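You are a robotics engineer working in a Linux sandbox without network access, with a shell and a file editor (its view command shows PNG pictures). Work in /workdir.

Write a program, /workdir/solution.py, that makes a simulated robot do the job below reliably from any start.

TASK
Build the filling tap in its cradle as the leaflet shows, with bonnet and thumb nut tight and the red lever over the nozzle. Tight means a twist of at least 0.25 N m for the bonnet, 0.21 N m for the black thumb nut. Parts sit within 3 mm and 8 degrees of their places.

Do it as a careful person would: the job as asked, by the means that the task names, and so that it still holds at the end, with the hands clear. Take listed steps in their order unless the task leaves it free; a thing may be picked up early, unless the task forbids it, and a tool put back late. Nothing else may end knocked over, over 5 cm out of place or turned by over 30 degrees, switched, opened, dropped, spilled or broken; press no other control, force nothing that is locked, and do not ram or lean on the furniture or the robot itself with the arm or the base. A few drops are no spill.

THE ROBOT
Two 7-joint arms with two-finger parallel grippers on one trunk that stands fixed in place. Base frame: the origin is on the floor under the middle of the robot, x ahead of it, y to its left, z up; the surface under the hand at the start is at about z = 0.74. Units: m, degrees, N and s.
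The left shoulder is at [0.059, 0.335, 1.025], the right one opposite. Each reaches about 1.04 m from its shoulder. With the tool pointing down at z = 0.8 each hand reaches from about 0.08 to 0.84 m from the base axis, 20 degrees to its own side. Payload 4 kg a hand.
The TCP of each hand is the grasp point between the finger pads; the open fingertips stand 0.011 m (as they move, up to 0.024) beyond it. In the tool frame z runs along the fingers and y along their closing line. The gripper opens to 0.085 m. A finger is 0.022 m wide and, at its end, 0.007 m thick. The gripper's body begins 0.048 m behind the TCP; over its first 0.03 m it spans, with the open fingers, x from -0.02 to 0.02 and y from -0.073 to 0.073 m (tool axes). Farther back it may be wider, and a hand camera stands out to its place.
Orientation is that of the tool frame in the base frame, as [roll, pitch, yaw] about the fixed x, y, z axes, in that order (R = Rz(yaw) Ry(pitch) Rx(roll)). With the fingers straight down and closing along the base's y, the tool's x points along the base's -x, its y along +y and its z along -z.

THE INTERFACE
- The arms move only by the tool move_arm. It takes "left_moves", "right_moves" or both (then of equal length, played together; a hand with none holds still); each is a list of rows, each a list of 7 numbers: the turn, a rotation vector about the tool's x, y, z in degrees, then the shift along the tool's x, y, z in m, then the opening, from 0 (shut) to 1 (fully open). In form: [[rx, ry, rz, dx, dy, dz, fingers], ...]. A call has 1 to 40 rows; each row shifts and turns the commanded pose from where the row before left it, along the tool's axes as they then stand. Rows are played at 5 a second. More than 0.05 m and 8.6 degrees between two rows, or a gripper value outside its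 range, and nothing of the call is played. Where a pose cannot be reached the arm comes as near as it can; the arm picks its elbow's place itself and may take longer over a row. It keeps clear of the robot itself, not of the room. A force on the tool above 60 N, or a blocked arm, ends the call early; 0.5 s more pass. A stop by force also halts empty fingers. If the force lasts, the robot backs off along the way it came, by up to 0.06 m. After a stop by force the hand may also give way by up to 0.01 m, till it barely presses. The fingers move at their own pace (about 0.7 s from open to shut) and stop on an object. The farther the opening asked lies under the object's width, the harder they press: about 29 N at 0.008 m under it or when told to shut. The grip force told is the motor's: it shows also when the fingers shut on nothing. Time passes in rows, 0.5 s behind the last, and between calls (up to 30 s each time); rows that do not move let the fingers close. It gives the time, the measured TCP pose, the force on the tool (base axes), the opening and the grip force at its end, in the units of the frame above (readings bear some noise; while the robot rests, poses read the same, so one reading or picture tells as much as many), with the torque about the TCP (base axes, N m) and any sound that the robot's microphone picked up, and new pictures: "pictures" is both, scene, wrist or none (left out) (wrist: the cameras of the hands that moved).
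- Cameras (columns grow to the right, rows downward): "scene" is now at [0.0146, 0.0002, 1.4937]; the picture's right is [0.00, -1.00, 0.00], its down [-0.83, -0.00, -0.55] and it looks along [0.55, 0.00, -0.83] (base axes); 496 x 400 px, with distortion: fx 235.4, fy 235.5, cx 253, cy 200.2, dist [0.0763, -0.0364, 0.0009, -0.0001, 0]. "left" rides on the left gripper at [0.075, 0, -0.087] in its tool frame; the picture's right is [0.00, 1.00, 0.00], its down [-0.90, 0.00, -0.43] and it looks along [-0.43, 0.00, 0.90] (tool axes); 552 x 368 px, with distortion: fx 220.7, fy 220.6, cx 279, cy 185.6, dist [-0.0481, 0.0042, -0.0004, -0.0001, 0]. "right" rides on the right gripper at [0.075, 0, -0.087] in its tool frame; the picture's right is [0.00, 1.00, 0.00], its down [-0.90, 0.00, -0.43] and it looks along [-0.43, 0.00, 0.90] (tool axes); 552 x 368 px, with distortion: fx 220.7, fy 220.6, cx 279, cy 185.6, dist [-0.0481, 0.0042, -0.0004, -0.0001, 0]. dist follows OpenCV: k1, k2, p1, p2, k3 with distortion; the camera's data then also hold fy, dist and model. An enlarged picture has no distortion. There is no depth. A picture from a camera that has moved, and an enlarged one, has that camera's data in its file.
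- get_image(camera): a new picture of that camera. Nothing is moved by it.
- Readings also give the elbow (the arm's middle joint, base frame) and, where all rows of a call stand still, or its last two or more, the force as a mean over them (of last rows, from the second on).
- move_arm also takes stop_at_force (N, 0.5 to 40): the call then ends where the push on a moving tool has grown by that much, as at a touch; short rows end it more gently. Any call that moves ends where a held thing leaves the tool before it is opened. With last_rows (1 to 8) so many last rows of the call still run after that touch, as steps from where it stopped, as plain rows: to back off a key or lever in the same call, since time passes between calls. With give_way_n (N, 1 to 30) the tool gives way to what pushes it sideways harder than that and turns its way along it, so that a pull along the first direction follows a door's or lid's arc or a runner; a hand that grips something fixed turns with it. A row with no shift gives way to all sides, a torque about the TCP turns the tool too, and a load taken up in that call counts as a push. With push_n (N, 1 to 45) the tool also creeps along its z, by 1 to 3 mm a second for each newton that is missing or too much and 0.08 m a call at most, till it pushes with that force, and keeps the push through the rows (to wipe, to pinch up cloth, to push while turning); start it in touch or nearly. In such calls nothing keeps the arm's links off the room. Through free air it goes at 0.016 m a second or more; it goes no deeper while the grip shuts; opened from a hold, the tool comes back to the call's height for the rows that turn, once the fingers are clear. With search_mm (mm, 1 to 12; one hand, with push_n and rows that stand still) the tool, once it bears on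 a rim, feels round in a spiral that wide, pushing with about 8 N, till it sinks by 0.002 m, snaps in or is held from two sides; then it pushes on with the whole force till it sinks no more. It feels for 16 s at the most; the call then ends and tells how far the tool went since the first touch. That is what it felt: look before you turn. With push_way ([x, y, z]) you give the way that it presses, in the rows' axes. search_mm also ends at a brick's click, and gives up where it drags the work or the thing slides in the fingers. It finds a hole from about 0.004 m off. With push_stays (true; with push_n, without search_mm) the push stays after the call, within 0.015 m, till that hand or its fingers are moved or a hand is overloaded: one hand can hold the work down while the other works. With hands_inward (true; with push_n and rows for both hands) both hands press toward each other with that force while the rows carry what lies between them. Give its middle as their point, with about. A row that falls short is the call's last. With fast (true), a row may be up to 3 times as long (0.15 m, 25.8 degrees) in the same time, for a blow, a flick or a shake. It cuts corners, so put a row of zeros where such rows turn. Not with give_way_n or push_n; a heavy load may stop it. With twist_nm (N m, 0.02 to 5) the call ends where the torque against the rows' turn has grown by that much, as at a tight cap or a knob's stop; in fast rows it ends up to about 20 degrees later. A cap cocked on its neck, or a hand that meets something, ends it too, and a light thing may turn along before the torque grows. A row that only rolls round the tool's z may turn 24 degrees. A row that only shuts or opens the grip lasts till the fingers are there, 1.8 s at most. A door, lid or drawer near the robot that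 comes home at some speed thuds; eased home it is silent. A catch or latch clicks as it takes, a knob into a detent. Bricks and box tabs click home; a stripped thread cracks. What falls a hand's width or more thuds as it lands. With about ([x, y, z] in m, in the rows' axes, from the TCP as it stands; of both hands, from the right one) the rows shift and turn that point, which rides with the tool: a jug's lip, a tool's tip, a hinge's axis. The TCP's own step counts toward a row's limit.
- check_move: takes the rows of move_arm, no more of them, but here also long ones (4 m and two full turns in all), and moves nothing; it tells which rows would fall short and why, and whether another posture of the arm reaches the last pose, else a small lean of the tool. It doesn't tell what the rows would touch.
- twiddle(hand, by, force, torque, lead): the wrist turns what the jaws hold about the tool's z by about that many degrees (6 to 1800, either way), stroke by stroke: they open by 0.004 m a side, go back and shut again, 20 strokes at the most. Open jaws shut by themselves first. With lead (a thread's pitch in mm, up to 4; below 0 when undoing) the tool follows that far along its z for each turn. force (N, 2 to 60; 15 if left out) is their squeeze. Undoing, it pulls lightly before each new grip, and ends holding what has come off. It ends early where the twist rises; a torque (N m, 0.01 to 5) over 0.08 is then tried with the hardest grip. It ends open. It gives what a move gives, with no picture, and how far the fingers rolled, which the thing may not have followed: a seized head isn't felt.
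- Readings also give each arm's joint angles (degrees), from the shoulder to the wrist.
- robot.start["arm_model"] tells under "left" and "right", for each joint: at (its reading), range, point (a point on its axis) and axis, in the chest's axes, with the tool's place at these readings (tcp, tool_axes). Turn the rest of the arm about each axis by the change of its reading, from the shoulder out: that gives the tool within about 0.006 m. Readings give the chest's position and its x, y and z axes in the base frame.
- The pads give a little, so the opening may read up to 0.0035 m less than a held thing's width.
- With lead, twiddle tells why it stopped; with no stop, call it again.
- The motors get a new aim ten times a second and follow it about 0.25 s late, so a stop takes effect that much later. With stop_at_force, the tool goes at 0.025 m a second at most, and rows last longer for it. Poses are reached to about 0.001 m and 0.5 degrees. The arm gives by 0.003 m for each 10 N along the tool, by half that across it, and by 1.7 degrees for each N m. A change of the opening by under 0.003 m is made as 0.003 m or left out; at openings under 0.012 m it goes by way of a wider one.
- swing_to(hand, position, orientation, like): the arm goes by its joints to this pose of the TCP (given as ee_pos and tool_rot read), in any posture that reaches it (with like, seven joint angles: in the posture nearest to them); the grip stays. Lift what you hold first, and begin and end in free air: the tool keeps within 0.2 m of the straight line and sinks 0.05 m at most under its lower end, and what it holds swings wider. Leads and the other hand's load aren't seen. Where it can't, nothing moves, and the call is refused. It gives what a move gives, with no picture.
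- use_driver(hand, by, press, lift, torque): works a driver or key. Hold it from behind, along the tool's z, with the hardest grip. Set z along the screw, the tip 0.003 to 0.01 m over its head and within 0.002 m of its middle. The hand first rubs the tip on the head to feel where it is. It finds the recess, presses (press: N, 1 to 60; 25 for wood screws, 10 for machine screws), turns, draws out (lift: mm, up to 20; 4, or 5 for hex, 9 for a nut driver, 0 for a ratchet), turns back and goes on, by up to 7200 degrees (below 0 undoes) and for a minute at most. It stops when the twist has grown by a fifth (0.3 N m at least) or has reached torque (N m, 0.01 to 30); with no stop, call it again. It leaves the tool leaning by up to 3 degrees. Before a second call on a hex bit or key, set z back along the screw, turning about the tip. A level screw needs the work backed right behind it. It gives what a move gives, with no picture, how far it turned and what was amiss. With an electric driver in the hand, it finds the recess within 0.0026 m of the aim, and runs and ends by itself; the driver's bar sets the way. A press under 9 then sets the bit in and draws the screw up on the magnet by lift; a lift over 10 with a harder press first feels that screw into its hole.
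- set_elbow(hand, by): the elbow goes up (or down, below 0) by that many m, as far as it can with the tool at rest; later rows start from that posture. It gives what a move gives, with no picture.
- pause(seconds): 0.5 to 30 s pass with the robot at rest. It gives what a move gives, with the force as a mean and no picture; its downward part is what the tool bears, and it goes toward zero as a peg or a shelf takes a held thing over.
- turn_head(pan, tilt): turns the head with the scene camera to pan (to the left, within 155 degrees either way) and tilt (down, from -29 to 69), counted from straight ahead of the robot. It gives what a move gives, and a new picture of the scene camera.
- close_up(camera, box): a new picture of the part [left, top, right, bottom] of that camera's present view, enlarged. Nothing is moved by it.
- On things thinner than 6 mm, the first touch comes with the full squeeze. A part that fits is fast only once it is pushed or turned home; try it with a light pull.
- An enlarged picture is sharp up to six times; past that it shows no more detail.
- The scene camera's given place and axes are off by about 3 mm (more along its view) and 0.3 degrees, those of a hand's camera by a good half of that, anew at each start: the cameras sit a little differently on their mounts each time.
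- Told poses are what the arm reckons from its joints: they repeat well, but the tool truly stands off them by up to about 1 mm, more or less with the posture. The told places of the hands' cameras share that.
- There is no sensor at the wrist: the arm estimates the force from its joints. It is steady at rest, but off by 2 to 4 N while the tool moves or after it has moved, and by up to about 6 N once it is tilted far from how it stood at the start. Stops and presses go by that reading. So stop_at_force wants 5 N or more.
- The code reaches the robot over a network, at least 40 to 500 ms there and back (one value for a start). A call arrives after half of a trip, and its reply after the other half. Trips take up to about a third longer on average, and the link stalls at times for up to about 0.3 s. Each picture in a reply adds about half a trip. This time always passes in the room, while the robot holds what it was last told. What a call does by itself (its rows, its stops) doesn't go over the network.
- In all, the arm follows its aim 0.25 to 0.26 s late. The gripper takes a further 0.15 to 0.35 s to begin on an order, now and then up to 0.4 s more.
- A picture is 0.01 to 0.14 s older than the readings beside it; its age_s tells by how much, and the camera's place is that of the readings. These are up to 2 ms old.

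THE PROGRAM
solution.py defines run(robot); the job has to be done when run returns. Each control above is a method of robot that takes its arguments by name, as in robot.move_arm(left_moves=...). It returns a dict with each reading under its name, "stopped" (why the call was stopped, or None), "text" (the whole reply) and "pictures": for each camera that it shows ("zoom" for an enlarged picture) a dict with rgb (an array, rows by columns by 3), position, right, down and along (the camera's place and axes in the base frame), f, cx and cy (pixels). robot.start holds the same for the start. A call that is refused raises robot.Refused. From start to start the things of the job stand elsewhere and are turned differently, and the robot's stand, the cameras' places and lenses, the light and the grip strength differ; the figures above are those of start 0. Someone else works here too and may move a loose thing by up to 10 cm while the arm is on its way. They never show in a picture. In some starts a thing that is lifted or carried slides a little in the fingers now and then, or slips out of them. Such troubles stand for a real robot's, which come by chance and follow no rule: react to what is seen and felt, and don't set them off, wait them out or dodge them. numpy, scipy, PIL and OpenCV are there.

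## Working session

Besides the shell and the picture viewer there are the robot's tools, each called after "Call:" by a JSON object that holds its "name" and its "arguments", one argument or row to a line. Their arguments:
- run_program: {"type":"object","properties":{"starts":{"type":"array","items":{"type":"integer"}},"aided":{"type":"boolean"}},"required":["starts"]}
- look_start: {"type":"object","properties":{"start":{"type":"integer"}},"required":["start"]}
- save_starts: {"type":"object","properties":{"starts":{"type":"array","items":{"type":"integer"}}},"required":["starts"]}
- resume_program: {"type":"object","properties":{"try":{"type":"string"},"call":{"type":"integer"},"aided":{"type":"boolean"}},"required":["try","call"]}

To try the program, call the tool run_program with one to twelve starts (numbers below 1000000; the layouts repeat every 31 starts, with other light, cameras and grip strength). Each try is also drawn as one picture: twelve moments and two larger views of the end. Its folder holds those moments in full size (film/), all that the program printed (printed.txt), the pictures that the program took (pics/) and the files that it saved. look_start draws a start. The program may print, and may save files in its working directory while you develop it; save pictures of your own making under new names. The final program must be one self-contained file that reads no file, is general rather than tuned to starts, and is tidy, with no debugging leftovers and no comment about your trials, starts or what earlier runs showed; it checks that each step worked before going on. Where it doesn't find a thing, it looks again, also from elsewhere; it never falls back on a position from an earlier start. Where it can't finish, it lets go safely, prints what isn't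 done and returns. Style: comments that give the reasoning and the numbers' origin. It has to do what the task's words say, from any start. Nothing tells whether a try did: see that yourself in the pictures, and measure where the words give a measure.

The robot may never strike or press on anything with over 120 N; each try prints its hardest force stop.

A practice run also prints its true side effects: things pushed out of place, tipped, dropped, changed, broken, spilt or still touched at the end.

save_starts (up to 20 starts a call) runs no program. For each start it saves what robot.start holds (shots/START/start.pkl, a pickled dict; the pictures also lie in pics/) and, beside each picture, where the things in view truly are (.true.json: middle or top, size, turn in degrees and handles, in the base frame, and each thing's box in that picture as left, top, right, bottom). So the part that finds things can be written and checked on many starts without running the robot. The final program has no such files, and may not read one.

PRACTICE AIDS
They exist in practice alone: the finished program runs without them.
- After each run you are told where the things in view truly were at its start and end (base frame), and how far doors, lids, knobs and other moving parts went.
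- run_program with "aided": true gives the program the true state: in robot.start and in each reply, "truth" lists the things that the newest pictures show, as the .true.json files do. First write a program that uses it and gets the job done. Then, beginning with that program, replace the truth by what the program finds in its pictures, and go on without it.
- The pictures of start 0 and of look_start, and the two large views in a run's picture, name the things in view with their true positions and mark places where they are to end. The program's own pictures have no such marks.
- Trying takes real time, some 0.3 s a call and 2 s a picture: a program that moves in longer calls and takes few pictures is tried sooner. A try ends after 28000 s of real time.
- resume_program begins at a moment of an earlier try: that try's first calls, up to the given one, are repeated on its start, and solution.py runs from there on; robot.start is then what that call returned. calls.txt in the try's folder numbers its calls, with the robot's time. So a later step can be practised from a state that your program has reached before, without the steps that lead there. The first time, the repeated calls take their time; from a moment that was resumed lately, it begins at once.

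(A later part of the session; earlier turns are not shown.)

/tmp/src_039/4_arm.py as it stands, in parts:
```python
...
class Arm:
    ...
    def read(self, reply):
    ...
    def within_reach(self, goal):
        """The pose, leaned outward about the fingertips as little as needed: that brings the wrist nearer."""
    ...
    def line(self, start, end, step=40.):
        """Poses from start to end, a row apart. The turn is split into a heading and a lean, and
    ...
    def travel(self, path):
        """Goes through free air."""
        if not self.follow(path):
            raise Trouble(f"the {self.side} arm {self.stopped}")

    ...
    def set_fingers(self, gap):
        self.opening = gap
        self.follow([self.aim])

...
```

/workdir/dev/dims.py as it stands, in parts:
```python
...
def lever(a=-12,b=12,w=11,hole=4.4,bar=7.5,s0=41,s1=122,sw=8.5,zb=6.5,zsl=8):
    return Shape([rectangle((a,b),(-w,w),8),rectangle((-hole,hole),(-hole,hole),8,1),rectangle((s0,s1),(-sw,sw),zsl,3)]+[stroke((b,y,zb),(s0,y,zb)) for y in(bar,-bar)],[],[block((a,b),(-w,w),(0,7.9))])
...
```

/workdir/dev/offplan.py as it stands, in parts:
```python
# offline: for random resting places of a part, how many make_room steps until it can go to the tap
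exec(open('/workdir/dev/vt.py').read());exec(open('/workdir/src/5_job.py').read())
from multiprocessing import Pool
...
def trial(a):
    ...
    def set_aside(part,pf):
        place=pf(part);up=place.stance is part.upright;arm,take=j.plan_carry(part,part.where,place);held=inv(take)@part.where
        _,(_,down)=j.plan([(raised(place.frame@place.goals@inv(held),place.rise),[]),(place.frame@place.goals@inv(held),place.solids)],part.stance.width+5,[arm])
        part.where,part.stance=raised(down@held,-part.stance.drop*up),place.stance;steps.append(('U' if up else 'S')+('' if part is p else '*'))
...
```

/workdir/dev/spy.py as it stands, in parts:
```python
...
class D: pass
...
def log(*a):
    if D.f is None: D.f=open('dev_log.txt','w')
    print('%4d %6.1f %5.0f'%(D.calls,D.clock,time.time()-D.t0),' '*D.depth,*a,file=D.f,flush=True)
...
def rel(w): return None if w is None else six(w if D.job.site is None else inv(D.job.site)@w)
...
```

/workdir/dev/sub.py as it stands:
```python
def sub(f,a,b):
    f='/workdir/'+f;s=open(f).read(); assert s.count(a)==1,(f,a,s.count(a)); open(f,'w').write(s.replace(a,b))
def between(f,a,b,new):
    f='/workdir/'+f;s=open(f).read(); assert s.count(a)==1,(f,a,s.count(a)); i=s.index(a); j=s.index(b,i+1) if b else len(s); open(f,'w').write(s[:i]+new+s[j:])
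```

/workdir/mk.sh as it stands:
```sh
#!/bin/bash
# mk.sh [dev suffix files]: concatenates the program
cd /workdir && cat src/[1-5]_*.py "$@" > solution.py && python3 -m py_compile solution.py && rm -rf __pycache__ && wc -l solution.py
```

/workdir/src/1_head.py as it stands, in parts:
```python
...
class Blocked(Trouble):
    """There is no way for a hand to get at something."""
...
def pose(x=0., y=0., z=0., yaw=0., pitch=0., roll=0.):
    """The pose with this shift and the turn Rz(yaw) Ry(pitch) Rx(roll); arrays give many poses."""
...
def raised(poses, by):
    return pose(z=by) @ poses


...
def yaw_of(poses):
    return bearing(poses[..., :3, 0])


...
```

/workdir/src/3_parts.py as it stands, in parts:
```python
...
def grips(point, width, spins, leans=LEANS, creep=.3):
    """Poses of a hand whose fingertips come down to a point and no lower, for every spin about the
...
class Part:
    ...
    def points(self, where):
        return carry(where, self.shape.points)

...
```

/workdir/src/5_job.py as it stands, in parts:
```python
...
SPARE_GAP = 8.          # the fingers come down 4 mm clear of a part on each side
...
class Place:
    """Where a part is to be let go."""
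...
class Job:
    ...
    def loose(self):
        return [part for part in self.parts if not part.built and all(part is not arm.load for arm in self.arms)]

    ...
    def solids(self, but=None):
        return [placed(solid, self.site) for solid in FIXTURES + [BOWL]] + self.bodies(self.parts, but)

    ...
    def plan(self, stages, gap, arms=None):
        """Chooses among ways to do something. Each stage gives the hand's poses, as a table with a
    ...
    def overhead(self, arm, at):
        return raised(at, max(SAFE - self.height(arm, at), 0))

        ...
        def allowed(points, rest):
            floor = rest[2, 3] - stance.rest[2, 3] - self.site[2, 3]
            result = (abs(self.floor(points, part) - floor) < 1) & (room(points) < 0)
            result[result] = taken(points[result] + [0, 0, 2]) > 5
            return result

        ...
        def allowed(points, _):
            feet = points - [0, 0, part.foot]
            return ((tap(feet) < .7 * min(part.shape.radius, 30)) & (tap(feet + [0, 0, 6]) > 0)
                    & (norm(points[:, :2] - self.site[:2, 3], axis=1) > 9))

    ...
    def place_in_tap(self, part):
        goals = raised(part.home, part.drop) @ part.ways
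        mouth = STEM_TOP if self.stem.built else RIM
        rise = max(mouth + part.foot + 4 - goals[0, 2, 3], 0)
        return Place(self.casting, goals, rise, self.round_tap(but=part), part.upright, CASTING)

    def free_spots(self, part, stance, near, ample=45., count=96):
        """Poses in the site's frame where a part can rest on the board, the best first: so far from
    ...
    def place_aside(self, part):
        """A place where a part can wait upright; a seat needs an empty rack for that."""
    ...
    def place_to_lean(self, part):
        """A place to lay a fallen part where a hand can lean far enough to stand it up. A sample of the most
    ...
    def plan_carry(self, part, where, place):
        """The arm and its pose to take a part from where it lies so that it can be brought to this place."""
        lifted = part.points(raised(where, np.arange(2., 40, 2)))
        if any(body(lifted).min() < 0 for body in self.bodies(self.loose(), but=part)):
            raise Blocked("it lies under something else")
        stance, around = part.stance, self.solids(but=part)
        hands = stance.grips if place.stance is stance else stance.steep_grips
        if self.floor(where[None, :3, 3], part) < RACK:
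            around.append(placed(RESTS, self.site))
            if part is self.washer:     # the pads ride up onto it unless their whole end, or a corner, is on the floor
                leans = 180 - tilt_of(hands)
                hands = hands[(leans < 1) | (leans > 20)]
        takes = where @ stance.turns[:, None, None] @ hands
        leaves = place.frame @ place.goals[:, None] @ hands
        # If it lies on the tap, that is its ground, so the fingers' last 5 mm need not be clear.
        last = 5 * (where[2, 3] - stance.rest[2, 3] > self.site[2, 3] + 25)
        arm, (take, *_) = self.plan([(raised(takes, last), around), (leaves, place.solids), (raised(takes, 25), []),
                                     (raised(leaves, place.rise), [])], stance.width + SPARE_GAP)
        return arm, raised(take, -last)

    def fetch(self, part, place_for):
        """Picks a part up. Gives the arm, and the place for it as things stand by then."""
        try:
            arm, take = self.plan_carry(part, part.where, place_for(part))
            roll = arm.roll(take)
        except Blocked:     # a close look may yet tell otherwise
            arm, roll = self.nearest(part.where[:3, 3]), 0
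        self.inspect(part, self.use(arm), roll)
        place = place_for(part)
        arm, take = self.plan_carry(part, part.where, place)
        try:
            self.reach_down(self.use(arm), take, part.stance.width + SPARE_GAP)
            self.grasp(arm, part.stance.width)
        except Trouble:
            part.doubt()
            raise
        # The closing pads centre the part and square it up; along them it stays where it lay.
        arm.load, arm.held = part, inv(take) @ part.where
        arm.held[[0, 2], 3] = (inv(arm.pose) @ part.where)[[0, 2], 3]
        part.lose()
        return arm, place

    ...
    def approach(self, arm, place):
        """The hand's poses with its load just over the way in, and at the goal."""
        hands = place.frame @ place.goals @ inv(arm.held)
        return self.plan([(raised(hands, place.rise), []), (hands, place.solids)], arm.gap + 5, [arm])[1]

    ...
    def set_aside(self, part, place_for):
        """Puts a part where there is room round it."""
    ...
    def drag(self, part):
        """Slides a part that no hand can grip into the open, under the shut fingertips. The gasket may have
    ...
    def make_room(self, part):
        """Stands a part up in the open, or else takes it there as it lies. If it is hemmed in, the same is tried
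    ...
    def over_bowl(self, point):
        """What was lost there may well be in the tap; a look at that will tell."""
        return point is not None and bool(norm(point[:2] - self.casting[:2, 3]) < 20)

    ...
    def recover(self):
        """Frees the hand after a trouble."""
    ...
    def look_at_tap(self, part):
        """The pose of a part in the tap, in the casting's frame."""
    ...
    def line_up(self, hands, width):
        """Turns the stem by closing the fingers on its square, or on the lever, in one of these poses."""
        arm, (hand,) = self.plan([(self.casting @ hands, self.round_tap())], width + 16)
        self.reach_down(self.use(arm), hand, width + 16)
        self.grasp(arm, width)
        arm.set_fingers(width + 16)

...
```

```bash
cd /workdir; python3 - <<'E'
exec(open('/workdir/dev/sub.py').read())
J='src/5_job.py'
sub(J,'''        """The arm and its pose to take a part from where it lies so that it can be brought to this place."""''',
'''        """The arm and its pose to take a part from where it lies so that it can be brought to this place,
        and the one of the part's look-alike poses that this grip is meant for."""''')
between(J,'''        takes = where @ stance.turns''','''    def fetch(''','''        # If it lies on the tap, that is its ground, so the fingers' last 5 mm need not be clear.
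        last = 5 * (where[2, 3] - stance.rest[2, 3] > self.site[2, 3] + 25)
        takes = raised(where, last) @ stance.turns[:, None, None] @ hands
        leaves = place.frame @ place.goals[:, None] @ hands
        arm, (take, *_) = self.plan([(takes, around), (leaves, place.solids), (raised(takes, 25), []),
                                     (raised(leaves, place.rise), [])], stance.width + SPARE_GAP)
        turn = (takes == take).all((3, 4)).any((1, 2)).argmax()
        return arm, raised(take, -last), where @ stance.turns[turn]

''')
sub(J,'''            arm, take = self.plan_carry(part, part.where, place_for(part))''','''            arm, take, _ = self.plan_carry(part, part.where, place_for(part))''')
sub(J,'''        arm, take = self.plan_carry(part, part.where, place)''','''        arm, take, part.where = self.plan_carry(part, part.where, place)''')
sub('dev/offplan.py','arm,take=j.plan_carry(part,part.where,place)','arm,take,part.where=j.plan_carry(part,part.where,place)')
E
./mk.sh; time python3 dev/offplan.py 039_start43 0:1,5:1 20 2>&1 | cut -c1-170;  time python3 dev/offplan.py 039_start32 0:1 12 2>&1 | cut -c1-170
```

```text
1698 solution.py
blue seat ring 1 ok 20/20 mean steps 1.4 t 6
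yellow packing 1 ok 19/20 mean steps 1.8 t 4
    (-18, 39, -79) X False
blue seat ring 1 ok 12/12 mean steps 1.2 t 4
real	2m0.875s
user	3m31.560s
sys	0m1.325s

real	0m27.242s
user	0m50.584s
sys	0m1.240s
```

```bash
cd /workdir; ./mk.sh dev/spy.py; (for r in 036_start63 036_start81; do python3 dev/offplan.py $r 0:1,2:0,2:1,3:0,4:0,5:1,7:0,8:0,9:0,9:1 20 wide; done > /tmp/wide.txt 2>&1 &)
```

```text
1832 solution.py
```

Call:
{"name": "run_program", "arguments": {
  "starts": [94,111,69,71,62,64,65,66,67,68]
}}

```text
start 94: the program ran to its end; ended at 1170 s after 447 calls; force stops 0; side effects: none; picture: runs/041_start94/film.png
truly, at the start (base frame, m): seat ring middle [0.617, 0.325, 0.766], turned -90.0 degrees; seat ring middle [0.617, 0.27, 0.766], turned -90.0 degrees; ball stem middle [0.561, 0.451, 0.752], turned -1.0 degrees; bonnet gasket middle [0.786, 0.305, 0.76], turned -90.0 degrees; stem packing middle [0.714, 0.36, 0.755], turned 146.0 degrees; gland collar middle [0.67, 0.362, 0.753], turned 76.0 degrees; lever washer middle [0.611, 0.075, 0.759], turned -90.0 degrees; red lever middle [0.611, -0.043, 0.762], turned -90.0 degrees; bonnet middle [0.826, 0.104, 0.762], turned 9.0 degrees; black thumb nut middle [0.812, -0.055, 0.756], turned -7.0 degrees; valve casting middle [0.711, 0.099, 0.796], turned -90.0 degrees
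truly, at the end (base frame, m): seat ring middle [0.712, 0.097, 0.777], turned -91.0 degrees; seat ring middle [0.711, 0.131, 0.777], turned -90.0 degrees; ball stem middle [0.711, 0.114, 0.806], turned -97.0 degrees; bonnet gasket middle [0.712, 0.115, 0.798], turned -105.0 degrees; stem packing middle [0.712, 0.114, 0.822], turned 69.0 degrees; gland collar middle [0.712, 0.114, 0.83], turned 116.0 degrees; lever washer middle [0.712, 0.113, 0.844], turned -111.0 degrees; red lever middle [0.713, 0.058, 0.838], turned -89.0 degrees; bonnet middle [0.711, 0.114, 0.812], turned -34.0 degrees; black thumb nut middle [0.711, 0.113, 0.852], turned -49.0 degrees; blue water sample middle [0.497, -0.645, 0.754], turned -178.0 degrees; brown sample box left front ear middle [0.409, -0.732, 0.741], turned to -0.0 degrees (shut 90.0, open 0.0)
truly, parts that move: brown sample box left front ear turns from 90 (shut) to 0 (open) degrees: -0 at the start, -0 to -0 on the way, -0 at the end
The tap is built.
calls 447 sim 1169.5 real 3177 built 10

start 111: the program ran to its end; ended at 1199 s after 539 calls; force stops 0; side effects: none; picture: runs/041_start111/film.png
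truly, at the start (base frame, m): seat ring middle [0.517, 0.275, 0.766], turned -90.0 degrees; seat ring middle [0.517, 0.22, 0.766], turned -90.0 degrees; ball stem middle [0.515, 0.402, 0.752], turned 0.0 degrees; bonnet gasket middle [0.686, 0.255, 0.76], turned -90.0 degrees; stem packing middle [0.463, 0.149, 0.755], turned 28.0 degrees; gland collar middle [0.509, 0.003, 0.753], turned 148.0 degrees; lever washer middle [0.511, 0.025, 0.759], turned -90.0 degrees; red lever middle [0.511, -0.093, 0.762], turned -90.0 degrees; bonnet middle [0.662, -0.157, 0.762], turned -161.0 degrees; black thumb nut middle [0.696, -0.046, 0.756], turned -13.0 degrees; valve casting middle [0.611, 0.049, 0.796], turned -90.0 degrees; green work board middle [0.601, 0.05, 0.761], turned -90.0 degrees; tap leaflet middle [0.864, 0.053, 0.873], turned -93.0 degrees
truly, at the end (base frame, m): seat ring middle [0.612, 0.047, 0.777], turned -90.0 degrees; seat ring middle [0.611, 0.081, 0.777], turned -90.0 degrees; ball stem middle [0.611, 0.064, 0.806], turned -97.0 degrees; bonnet gasket middle [0.612, 0.064, 0.798], turned -119.0 degrees; stem packing middle [0.612, 0.063, 0.822], turned 25.0 degrees; gland collar middle [0.612, 0.063, 0.83], turned -153.0 degrees; lever washer middle [0.612, 0.063, 0.844], turned -26.0 degrees; red lever middle [0.613, 0.008, 0.838], turned -88.0 degrees; bonnet middle [0.611, 0.064, 0.812], turned -95.0 degrees; black thumb nut middle [0.612, 0.063, 0.852], turned -76.0 degrees; blue water sample middle [0.397, -0.695, 0.754], turned -178.0 degrees
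The ball stem: it slipped out of the fingers.
The tap is built.
calls 539 sim 1199.2 real 2803 built 10

start 69: the program ran to its end; ended at 1262 s after 503 calls; force stops 0; side effects: none; picture: runs/041_start69/film.png
truly, at the start (base frame, m): seat ring middle [0.617, 0.175, 0.766], turned -90.0 degrees; seat ring middle [0.617, 0.12, 0.766], turned -90.0 degrees; ball stem middle [0.616, -0.003, 0.8], turned -21.0 degrees; bonnet gasket middle [0.786, 0.155, 0.76], turned -90.0 degrees; stem packing middle [0.77, 0.211, 0.755], turned -25.0 degrees; gland collar middle [0.563, -0.028, 0.753], turned 132.0 degrees; lever washer middle [0.611, -0.075, 0.759], turned -90.0 degrees; red lever middle [0.611, -0.193, 0.762], turned -90.0 degrees; bonnet middle [0.733, -0.211, 0.762], turned 16.0 degrees; black thumb nut middle [0.821, -0.137, 0.756], turned -117.0 degrees; valve casting middle [0.711, -0.051, 0.796], turned -90.0 degrees
truly, at the end (base frame, m): seat ring middle [0.711, -0.015, 0.777], turned -91.0 degrees; seat ring middle [0.712, -0.05, 0.777], turned -89.0 degrees; ball stem middle [0.711, -0.033, 0.806], turned -96.0 degrees; bonnet gasket middle [0.712, -0.033, 0.798], turned -86.0 degrees; stem packing middle [0.711, -0.033, 0.822], turned -25.0 degrees; gland collar middle [0.711, -0.033, 0.83], turned 135.0 degrees; lever washer middle [0.712, -0.034, 0.844], turned -105.0 degrees; red lever middle [0.713, -0.089, 0.838], turned -88.0 degrees; bonnet middle [0.711, -0.033, 0.812], turned 25.0 degrees; black thumb nut middle [0.711, -0.034, 0.852], turned -155.0 degrees
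The yellow packing: it slipped out of the fingers.
The yellow packing: it slipped out of the fingers.
The tap is built.
calls 503 sim 1261.6 real 2750 built 10

start 71: the program ran to its end; ended at 939 s after 416 calls; force stops 0; side effects: none; picture: runs/041_start71/film.png
truly, at the start (base frame, m): seat ring middle [0.517, 0.175, 0.766], turned -90.0 degrees; seat ring middle [0.517, 0.12, 0.766], turned -90.0 degrees; ball stem middle [0.572, 0.199, 0.8], turned -54.0 degrees; bonnet gasket middle [0.686, 0.155, 0.76], turned -90.0 degrees; stem packing middle [0.469, 0.08, 0.755], turned -175.0 degrees; gland collar middle [0.477, -0.005, 0.753], turned -164.0 degrees; lever washer middle [0.511, -0.075, 0.759], turned -90.0 degrees; red lever middle [0.511, -0.193, 0.762], turned -90.0 degrees; bonnet middle [0.711, -0.129, 0.762], turned 36.0 degrees; black thumb nut middle [0.608, -0.187, 0.756], turned -78.0 degrees; valve casting middle [0.611, -0.051, 0.796], turned -90.0 degrees; green work board middle [0.601, -0.05, 0.761], turned -90.0 degrees
truly, at the end (base frame, m): seat ring middle [0.612, -0.052, 0.777], turned -91.0 degrees; seat ring middle [0.612, -0.018, 0.777], turned -90.0 degrees; ball stem middle [0.612, -0.035, 0.806], turned -96.0 degrees; bonnet gasket middle [0.612, -0.035, 0.798], turned -128.0 degrees; stem packing middle [0.612, -0.035, 0.822], turned 164.0 degrees; gland collar middle [0.611, -0.036, 0.83], turned 150.0 degrees; lever washer middle [0.612, -0.036, 0.844], turned -111.0 degrees; red lever middle [0.613, -0.091, 0.838], turned -89.0 degrees; bonnet middle [0.612, -0.035, 0.812], turned 144.0 degrees; black thumb nut middle [0.612, -0.036, 0.852], turned 164.0 degrees
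The brown collar: the fingers closed to 0 mm, not to 26 mm.
The tap is built.
calls 416 sim 939.0 real 2408 built 10

start 62: the program ran to its end; ended at 1071 s after 402 calls; force stops 0; side effects: none; picture: runs/041_start62/film.png
truly, at the start (base frame, m): seat ring middle [0.567, 0.175, 0.766], turned -90.0 degrees; seat ring middle [0.567, 0.12, 0.766], turned -90.0 degrees; ball stem middle [0.524, -0.024, 0.8], turned -154.0 degrees; bonnet gasket middle [0.736, 0.155, 0.76], turned -90.0 degrees; stem packing middle [0.513, 0.053, 0.755], turned 12.0 degrees; gland collar middle [0.623, 0.099, 0.753], turned -84.0 degrees; lever washer middle [0.561, -0.075, 0.759], turned -90.0 degrees; red lever middle [0.561, -0.193, 0.762], turned -90.0 degrees; bonnet middle [0.679, -0.244, 0.762], turned -115.0 degrees; black thumb nut middle [0.736, -0.079, 0.756], turned 124.0 degrees; valve casting middle [0.661, -0.051, 0.796], turned -90.0 degrees; green work board middle [0.651, -0.05, 0.761], turned -90.0 degrees
truly, at the end (base frame, m): seat ring middle [0.662, -0.051, 0.777], turned -91.0 degrees; seat ring middle [0.661, -0.016, 0.777], turned -91.0 degrees; ball stem middle [0.661, -0.034, 0.806], turned -96.0 degrees; bonnet gasket middle [0.661, -0.032, 0.798], turned -75.0 degrees; stem packing middle [0.661, -0.034, 0.822], turned -5.0 degrees; gland collar middle [0.662, -0.034, 0.83], turned -173.0 degrees; lever washer middle [0.662, -0.034, 0.844], turned -137.0 degrees; red lever middle [0.663, -0.089, 0.838], turned -89.0 degrees; bonnet middle [0.661, -0.033, 0.812], turned -95.0 degrees; black thumb nut middle [0.661, -0.034, 0.852], turned 103.0 degrees
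The tap is built.
calls 402 sim 1071.0 real 2400 built 10

start 64: the program ran to its end; ended at 1071 s after 417 calls; force stops 0; side effects: none; picture: runs/041_start64/film.png
truly, at the start (base frame, m): seat ring middle [0.617, 0.275, 0.766], turned -90.0 degrees; seat ring middle [0.617, 0.22, 0.766], turned -90.0 degrees; ball stem middle [0.664, 0.216, 0.8], turned -4.0 degrees; bonnet gasket middle [0.786, 0.255, 0.76], turned -90.0 degrees; stem packing middle [0.567, 0.072, 0.755], turned -63.0 degrees; gland collar middle [0.564, 0.131, 0.753], turned -131.0 degrees; lever washer middle [0.611, 0.025, 0.759], turned -90.0 degrees; red lever middle [0.611, -0.093, 0.762], turned -90.0 degrees; bonnet middle [0.807, -0.072, 0.762], turned -3.0 degrees; black thumb nut middle [0.693, -0.085, 0.756], turned -78.0 degrees; valve casting middle [0.711, 0.049, 0.796], turned -90.0 degrees; green work board middle [0.701, 0.05, 0.761], turned -90.0 degrees
truly, at the end (base frame, m): seat ring middle [0.711, 0.047, 0.777], turned -91.0 degrees; seat ring middle [0.711, 0.081, 0.777], turned -91.0 degrees; ball stem middle [0.711, 0.064, 0.806], turned 84.0 degrees; bonnet gasket middle [0.712, 0.064, 0.798], turned -91.0 degrees; stem packing middle [0.711, 0.064, 0.822], turned -71.0 degrees; gland collar middle [0.711, 0.064, 0.83], turned -134.0 degrees; lever washer middle [0.711, 0.063, 0.844], turned -138.0 degrees; red lever middle [0.713, 0.008, 0.838], turned -89.0 degrees; bonnet middle [0.711, 0.064, 0.812], turned 26.0 degrees; black thumb nut middle [0.711, 0.063, 0.852], turned -168.0 degrees; blue water sample middle [0.496, -0.695, 0.754], turned -178.0 degrees
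The tap is built.
calls 417 sim 1070.8 real 2853 built 10

start 65: the program ran to its end; ended at 1092 s after 446 calls; force stops 0; side effects: none; picture: runs/041_start65/film.png
truly, at the start (base frame, m): seat ring middle [0.567, 0.275, 0.766], turned -90.0 degrees; seat ring middle [0.567, 0.22, 0.766], turned -90.0 degrees; ball stem middle [0.595, 0.318, 0.8], turned -112.0 degrees; bonnet gasket middle [0.736, 0.255, 0.76], turned -90.0 degrees; stem packing middle [0.558, 0.178, 0.755], turned 41.0 degrees; gland collar middle [0.519, 0.103, 0.753], turned -89.0 degrees; lever washer middle [0.561, 0.025, 0.759], turned -90.0 degrees; red lever middle [0.561, -0.093, 0.762], turned -90.0 degrees; bonnet middle [0.763, -0.028, 0.762], turned -23.0 degrees; black thumb nut middle [0.733, 0.066, 0.756], turned 95.0 degrees; valve casting middle [0.661, 0.049, 0.796], turned -90.0 degrees; green work board middle [0.651, 0.05, 0.761], turned -90.0 degrees
truly, at the end (base frame, m): seat ring middle [0.662, 0.048, 0.777], turned -91.0 degrees; seat ring middle [0.661, 0.081, 0.777], turned -91.0 degrees; ball stem middle [0.661, 0.064, 0.806], turned -97.0 degrees; bonnet gasket middle [0.661, 0.065, 0.798], turned -106.0 degrees; stem packing middle [0.661, 0.064, 0.822], turned 85.0 degrees; gland collar middle [0.661, 0.064, 0.83], turned -88.0 degrees; lever washer middle [0.661, 0.064, 0.844], turned -141.0 degrees; red lever middle [0.663, 0.009, 0.838], turned -88.0 degrees; bonnet middle [0.661, 0.065, 0.812], turned 24.0 degrees; black thumb nut middle [0.661, 0.064, 0.852], turned 9.0 degrees; blue water sample middle [0.447, -0.695, 0.754], turned -178.0 degrees
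solution.py:1799: UserWarning: Gimbal lock detected. Setting third angle to zero since it is not possible to uniquely determine all angles.
  if name=='search' and lost: log('  found %.0fs'%(time.process_time()-t0),*['%s %s%s;'%(p.name.split()[-1],None if p.where is None else rel(p.where)[:4].round().astype(int),' FALLEN'*[p.upright,*p.fallen].index(p.stance)) for p in lost])
solution.py:1769: UserWarning: Gimbal lock detected. Setting third angle to zero since it is not possible to uniquely determine all angles.
  D.n+=1;n=shape_name(shape);log('fit#%d'%D.n,n,'%.2f'%s,rel(w),'spread',spread,'pics',[v.index for v in views])
The tap is built.
calls 446 sim 1091.6 real 2571 built 10

start 66: the program ran to its end; ended at 1011 s after 442 calls; force stops 0; side effects: none; picture: runs/041_start66/film.png
truly, at the start (base frame, m): seat ring middle [0.517, 0.275, 0.766], turned -90.0 degrees; seat ring middle [0.517, 0.22, 0.766], turned -90.0 degrees; ball stem middle [0.568, 0.202, 0.8], turned 84.0 degrees; bonnet gasket middle [0.686, 0.255, 0.76], turned -90.0 degrees; stem packing middle [0.47, 0.128, 0.755], turned 178.0 degrees; gland collar middle [0.544, 0.049, 0.753], turned 77.0 degrees; lever washer middle [0.511, 0.025, 0.759], turned -90.0 degrees; red lever middle [0.511, -0.093, 0.762], turned -90.0 degrees; bonnet middle [0.719, -0.15, 0.762], turned -12.0 degrees; black thumb nut middle [0.596, -0.155, 0.756], turned -90.0 degrees; valve casting middle [0.611, 0.049, 0.796], turned -90.0 degrees; green work board middle [0.601, 0.05, 0.761], turned -90.0 degrees
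truly, at the end (base frame, m): seat ring middle [0.611, 0.048, 0.777], turned -90.0 degrees; seat ring middle [0.611, 0.083, 0.777], turned -91.0 degrees; ball stem middle [0.611, 0.065, 0.806], turned 84.0 degrees; bonnet gasket middle [0.611, 0.065, 0.798], turned -124.0 degrees; stem packing middle [0.611, 0.065, 0.822], turned 174.0 degrees; gland collar middle [0.611, 0.065, 0.83], turned -152.0 degrees; lever washer middle [0.61, 0.064, 0.844], turned -132.0 degrees; red lever middle [0.612, 0.01, 0.838], turned -89.0 degrees; bonnet middle [0.611, 0.065, 0.812], turned 83.0 degrees; black thumb nut middle [0.61, 0.064, 0.852], turned -134.0 degrees; blue water sample middle [0.397, -0.695, 0.754], turned -178.0 degrees
The red lever: it slipped out of the fingers.
The tap is built.
calls 442 sim 1011.0 real 2482 built 10

start 67: the program ran to its end; ended at 1010 s after 441 calls; force stops 0; side effects: none; picture: runs/041_start67/film.png
truly, at the start (base frame, m): seat ring middle [0.567, 0.175, 0.766], turned -90.0 degrees; seat ring middle [0.567, 0.12, 0.766], turned -90.0 degrees; ball stem middle [0.516, 0.062, 0.8], turned 167.0 degrees; bonnet gasket middle [0.736, 0.155, 0.76], turned -90.0 degrees; stem packing middle [0.61, 0.207, 0.755], turned -54.0 degrees; gland collar middle [0.529, -0.052, 0.753], turned -51.0 degrees; lever washer middle [0.561, -0.075, 0.759], turned -90.0 degrees; red lever middle [0.561, -0.193, 0.762], turned -90.0 degrees; bonnet middle [0.75, -0.093, 0.762], turned -85.0 degrees; black thumb nut middle [0.761, -0.008, 0.756], turned 29.0 degrees; valve casting middle [0.661, -0.051, 0.796], turned -90.0 degrees; green work board middle [0.651, -0.05, 0.761], turned -90.0 degrees
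truly, at the end (base frame, m): seat ring middle [0.662, -0.018, 0.777], turned -91.0 degrees; seat ring middle [0.66, -0.052, 0.777], turned -91.0 degrees; ball stem middle [0.661, -0.036, 0.806], turned 84.0 degrees; bonnet gasket middle [0.661, -0.035, 0.798], turned -76.0 degrees; stem packing middle [0.661, -0.036, 0.822], turned 8.0 degrees; gland collar middle [0.661, -0.036, 0.83], turned -37.0 degrees; lever washer middle [0.661, -0.036, 0.844], turned -78.0 degrees; red lever middle [0.662, -0.091, 0.838], turned -89.0 degrees; bonnet middle [0.661, -0.035, 0.812], turned -38.0 degrees; black thumb nut middle [0.661, -0.036, 0.852], turned -32.0 degrees
The tap is built.
calls 441 sim 1010.1 real 2341 built 10

start 68: the program ran to its end; ended at 1064 s after 428 calls; force stops 0; side effects: none; picture: runs/041_start68/film.png
truly, at the start (base frame, m): seat ring middle [0.567, 0.275, 0.766], turned -90.0 degrees; seat ring middle [0.567, 0.22, 0.766], turned -90.0 degrees; ball stem middle [0.646, 0.265, 0.8], turned -90.0 degrees; bonnet gasket middle [0.736, 0.255, 0.76], turned -90.0 degrees; stem packing middle [0.515, -0.04, 0.755], turned -60.0 degrees; gland collar middle [0.597, 0.062, 0.753], turned -70.0 degrees; lever washer middle [0.561, 0.025, 0.759], turned -90.0 degrees; red lever middle [0.561, -0.093, 0.762], turned -90.0 degrees; bonnet middle [0.759, -0.029, 0.762], turned 74.0 degrees; black thumb nut middle [0.741, -0.135, 0.756], turned -128.0 degrees; valve casting middle [0.661, 0.049, 0.796], turned -90.0 degrees; green work board middle [0.651, 0.05, 0.761], turned -90.0 degrees
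truly, at the end (base frame, m): seat ring middle [0.66, 0.048, 0.777], turned -91.0 degrees; seat ring middle [0.661, 0.082, 0.777], turned -91.0 degrees; ball stem middle [0.662, 0.065, 0.806], turned -96.0 degrees; bonnet gasket middle [0.662, 0.065, 0.798], turned -106.0 degrees; stem packing middle [0.661, 0.065, 0.822], turned -75.0 degrees; gland collar middle [0.662, 0.064, 0.83], turned 64.0 degrees; lever washer middle [0.662, 0.064, 0.844], turned -103.0 degrees; red lever middle [0.663, 0.009, 0.838], turned -88.0 degrees; bonnet middle [0.661, 0.065, 0.812], turned 85.0 degrees; black thumb nut middle [0.662, 0.064, 0.852], turned -150.0 degrees; blue water sample middle [0.447, -0.695, 0.754], turned -178.0 degrees
The blue seat ring: it slipped out of the fingers.
The bonnet: it slipped out of the fingers.
The tap is built.
calls 428 sim 1064.3 real 2566 built 10
```

```bash
cd /workdir; cp -r src /tmp/src_041; for r in runs/041_*; do echo "$r $(grep '< look_at_tap' $r/dev_log.txt | tail -1 | sed -E 's/.*tap//; s/ +/ /g')  cast $(grep 'fit#.* CASTING' $r/dev_log.txt | tail -1 | sed -E 's/.*CASTING//; s/spread.*//; s/ +/ /g')"; done; cut -c1-150 /tmp/wide.txt
```

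```text
runs/041_start111  [ 1.92 0.72 86.14 2.27 1.95 1.98]  cast  0.77 [ 0.46 0.59 0. -0.68 0. 0. ] 
runs/041_start62  [ 1.64 -0.14 84.25 2.04 1.74 1.36]  cast  0.73 [-1.19 0.11 0. -0.24 0. 0. ] 
runs/041_start64  [ 0.37 0.67 86.19 1.83 1.42 1.99]  cast  0.75 [ 0.58 -0.05 0. -0.32 0. 0. ] 
runs/041_start65  [ 1.06 0.65 85.64 2.48 1.47 1.95]  cast  0.74 [ 0.12 0.17 0. -0.53 0. 0. ] 
runs/041_start66  [ 1.44 0.47 86.13 1.86 1.93 2.05]  cast  0.72 [-0.11 -0.68 0. -0.29 0. 0. ] 
runs/041_start67  [ 1.62 0.22 84.21 1.68 1.44 0.58]  cast  0.72 [-0.01 0.2 0. -0.71 0. 0. ] 
runs/041_start68  [ 0.92 0.66 86.16 1.95 1.94 1.88]  cast  0.71 [ 0.36 0.49 0. -0.51 0. 0. ] 
runs/041_start69  [ 0.6 1.08 86.02 1.77 1.94 2.04]  cast  0.68 [-1.92 0.04 0. -0.35 0. 0. ] 
runs/041_start71  [ 0.52 0.04 84.2 1.86 1.23 1.05]  cast  0.69 [-0.22 0.32 0. -0.62 0. 0. ] 
runs/041_start94  [ 1.71 0.72 86.2 2.01 1.96 2.04]  cast  0.78 [ 0.5 0.22 0. -0.8 0. 0. ] 
blue seat ring 1 ok 20/20 mean steps 1.1 t 3
ball stem 0 ok 20/20 mean steps 0.1 t 0
ball stem 1 ok 20/20 mean steps 1.1 t 1
red gasket 0 ok 20/20 mean steps 0.0 t 0
bonnet 0 ok 20/20 mean steps 0.0 t 0
yellow packing 1 ok 20/20 mean steps 1.4 t 1
red lever 0 ok 17/20 mean steps 1.3 t 1
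    (234, 55, 6) U U U U U U U False
    (-172, 134, -14) D[-85 110] D[ 1 86] D[45 74] D[ 1 86] D[45 74] D[ 1 86] D[45 74] False
    (139, 59, -56) U* D[183 -19] U U U U U False
washer 0 ok 20/20 mean steps 0.0 t 0
black thumb nut 0 ok 20/20 mean steps 0.0 t 0
black thumb nut 1 ok 20/20 mean steps 1.4 t 1
blue seat ring 1 ok 20/20 mean steps 1.2 t 5
ball stem 0 ok 20/20 mean steps 0.0 t 0
ball stem 1 ok 20/20 mean steps 1.1 t 3
red gasket 0 ok 20/20 mean steps 0.0 t 1
bonnet 0 ok 20/20 mean steps 0.0 t 0
yellow packing 1 ok 20/20 mean steps 1.3 t 9
red lever 0 ok 20/20 mean steps 0.1 t 1
washer 0 ok 20/20 mean steps 0.0 t 0
black thumb nut 0 ok 20/20 mean steps 0.0 t 0
black thumb nut 1 ok 20/20 mean steps 1.4 t 3
```

View /workdir/runs/041_start68/film.png

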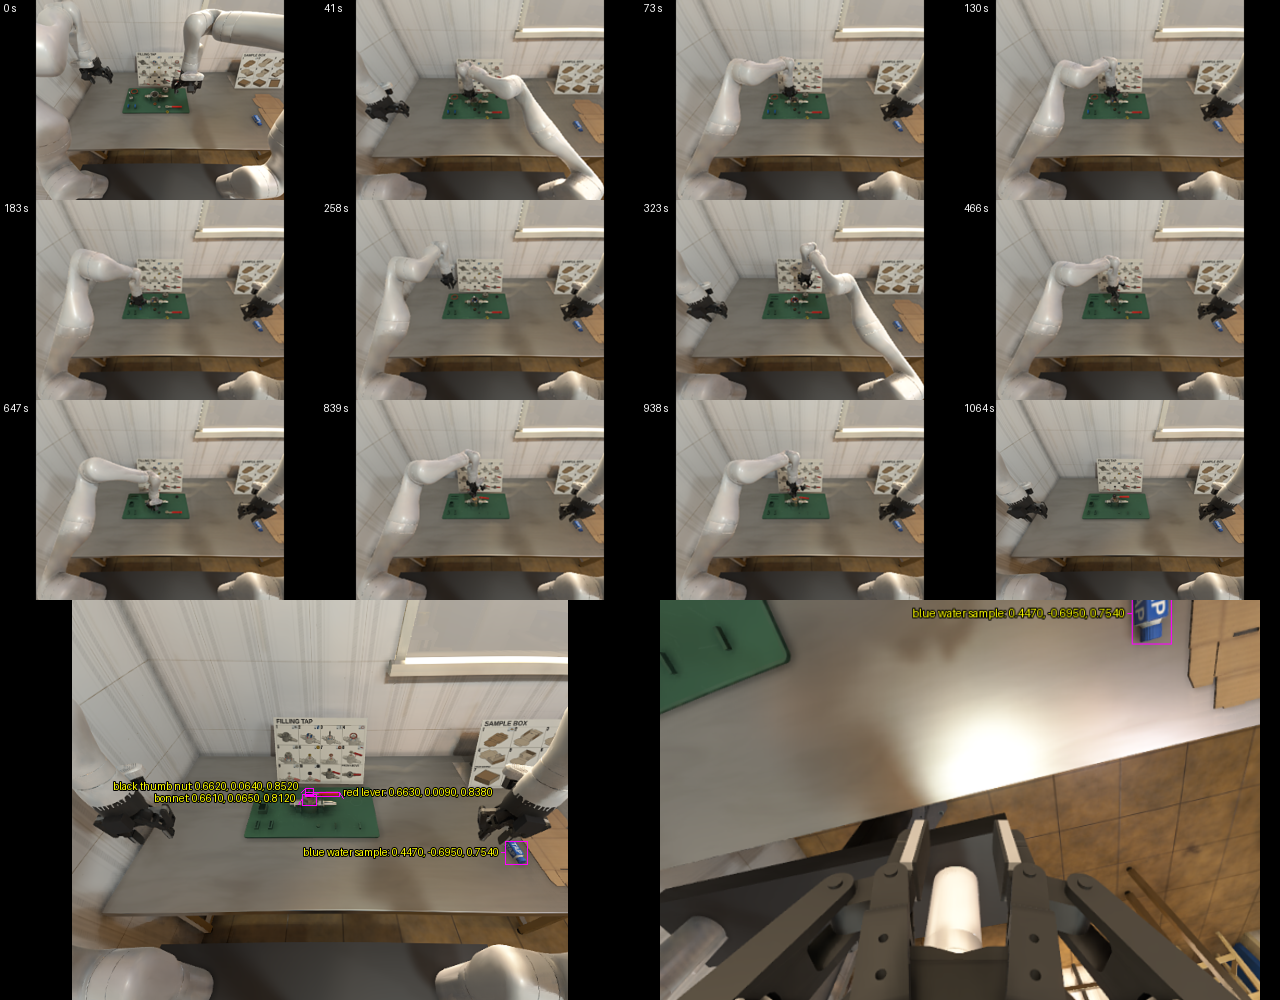

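```bash
cd /workdir; python3 - <<'E'
exec(open('/workdir/dev/sub.py').read())
J='src/5_job.py'
between(J,'''    def place_to_lean(''','''    # Taking and placing''','''    def place_on_the_way(self, part):
        """A place for a part, resting as it does now, from where a hand can stand it up or take it to the tap.
        A sample of the most open spots is tried out; its stride shares no factor with the 24 headings of each."""
        stance, upright = part.stance, part.stance is part.upright
        next_place = self.place_in_tap(part) if upright else self.place_aside(part)

        def suits(spot):
            with suppress(Blocked):
                return self.plan_carry(part, self.site @ spot, next_place)

        spots = list(islice(filter(suits, self.free_spots(part, stance, part.where[:3, 3], 90, 1500)[::29]), 6))
        if not spots:
            raise Blocked("there is no room to turn it")
        goals = raised(np.vstack([spot @ stance.turns for spot in spots]), stance.drop if upright else 0)
        return Place(self.site, goals, 20, self.solids(but=part), stance)

''')
between(J,'''    def make_room(''','''    def over_bowl(''','''    def make_room(self, part):
        """Moves a part that cannot go to the tap as it lies: it is stood up, or taken to a better place first.
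        If it is hemmed in, a neighbour within the 60 mm that a hand takes up beside it is set aside.
        Failing that, it is dragged clear."""
        gaps = {other: norm(other.points(other.where) - part.where[:3, 3], axis=1).min()
                for other in self.loose() if other is not part and other.where is not None}
        for other in [part] + sorted((other for other in gaps if gaps[other] < 60), key=gaps.get):
            if other.stance is not other.upright:
                choices = [self.place_aside, self.place_on_the_way]
            elif other in self.seats:       # it can stand nowhere but in its rack
                choices = []
            else:
                choices = [self.place_on_the_way if other is part else self.place_aside]
            for place_for in choices:
                if other.where is not None:
                    try:
                        return self.set_aside(other, place_for)
                    except Blocked:
                        self.recover()
        if part.where is not None:
            self.drag(part)

''')
between(J,'''        """Tightening the nut drives''','''        if abs(yaw_of(self.look_at_tap(self.lever)))''','''        """Tightening the nut drives the lever against its stop, and the stem 8 degrees further by the play
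        of its square. Both are turned back till the lever is 1.6 degrees past the nozzle's line: that leaves
        the stem 6.5 degrees off its place and the middle of the lever 1.8 mm, where 8 and 3 are allowed."""
        self.line_up(pose(z=self.lever.home[2, 3], yaw=1.6) @ grips((80, 0, 1.5), 16.2, (0, 180)), 16.2)
''')
E
./mk.sh; cat > dev/drop2.py <<'E'

# practice only: drops parts somewhere on their way
_insert=Job.insert
def insert(self,arm,place):
    if not hasattr(D,'rng'):
        D.rng=np.random.default_rng(int(abs(self.site[0,3])*1000)%100000+SEED);D.done=set()
    part=arm.load
    if part not in D.done:
        D.done.add(part)
        if D.rng.random()<CHANCE.get(part.name,0):
            hand=self.overhead(arm,self.approach(arm,place)[0])
            arm.travel(arm.line(arm.aim,self.overhead(arm,arm.aim),step=15))
            path=arm.line(arm.aim,hand,step=25);k=max(int(len(path)*D.rng.uniform(.1,.8)),1)
            arm.travel([arm.within_reach(self.overhead(arm,at)) for at in path[:k]])
            log('DROP',part.name,rel(arm.pose@arm.held))
            arm.set_fingers(arm.gap+6);arm.set_fingers(0)
    return _insert(self,arm,place)
Job.insert=insert
SEED=1
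CHANCE={'blue seat ring':.5,'ball stem':.5,'yellow packing':.3,'brown collar':.3,'washer':.6,'black thumb nut':.3,'red gasket':.4,'bonnet':.3,'red lever':.6}
E
./mk.sh dev/spy.py dev/drop2.py; (for r in 036_start63 036_start81; do python3 dev/offplan.py $r 7:0,2:0,3:0,4:0,5:0,8:0,9:0 30 wide;  python3 dev/offplan.py $r 7:0,2:0,2:1,3:0,4:0,5:0,8:0,9:0 30; done > /tmp/wide.txt 2>&1 &)
```

```text
1706 solution.py
1860 solution.py
```

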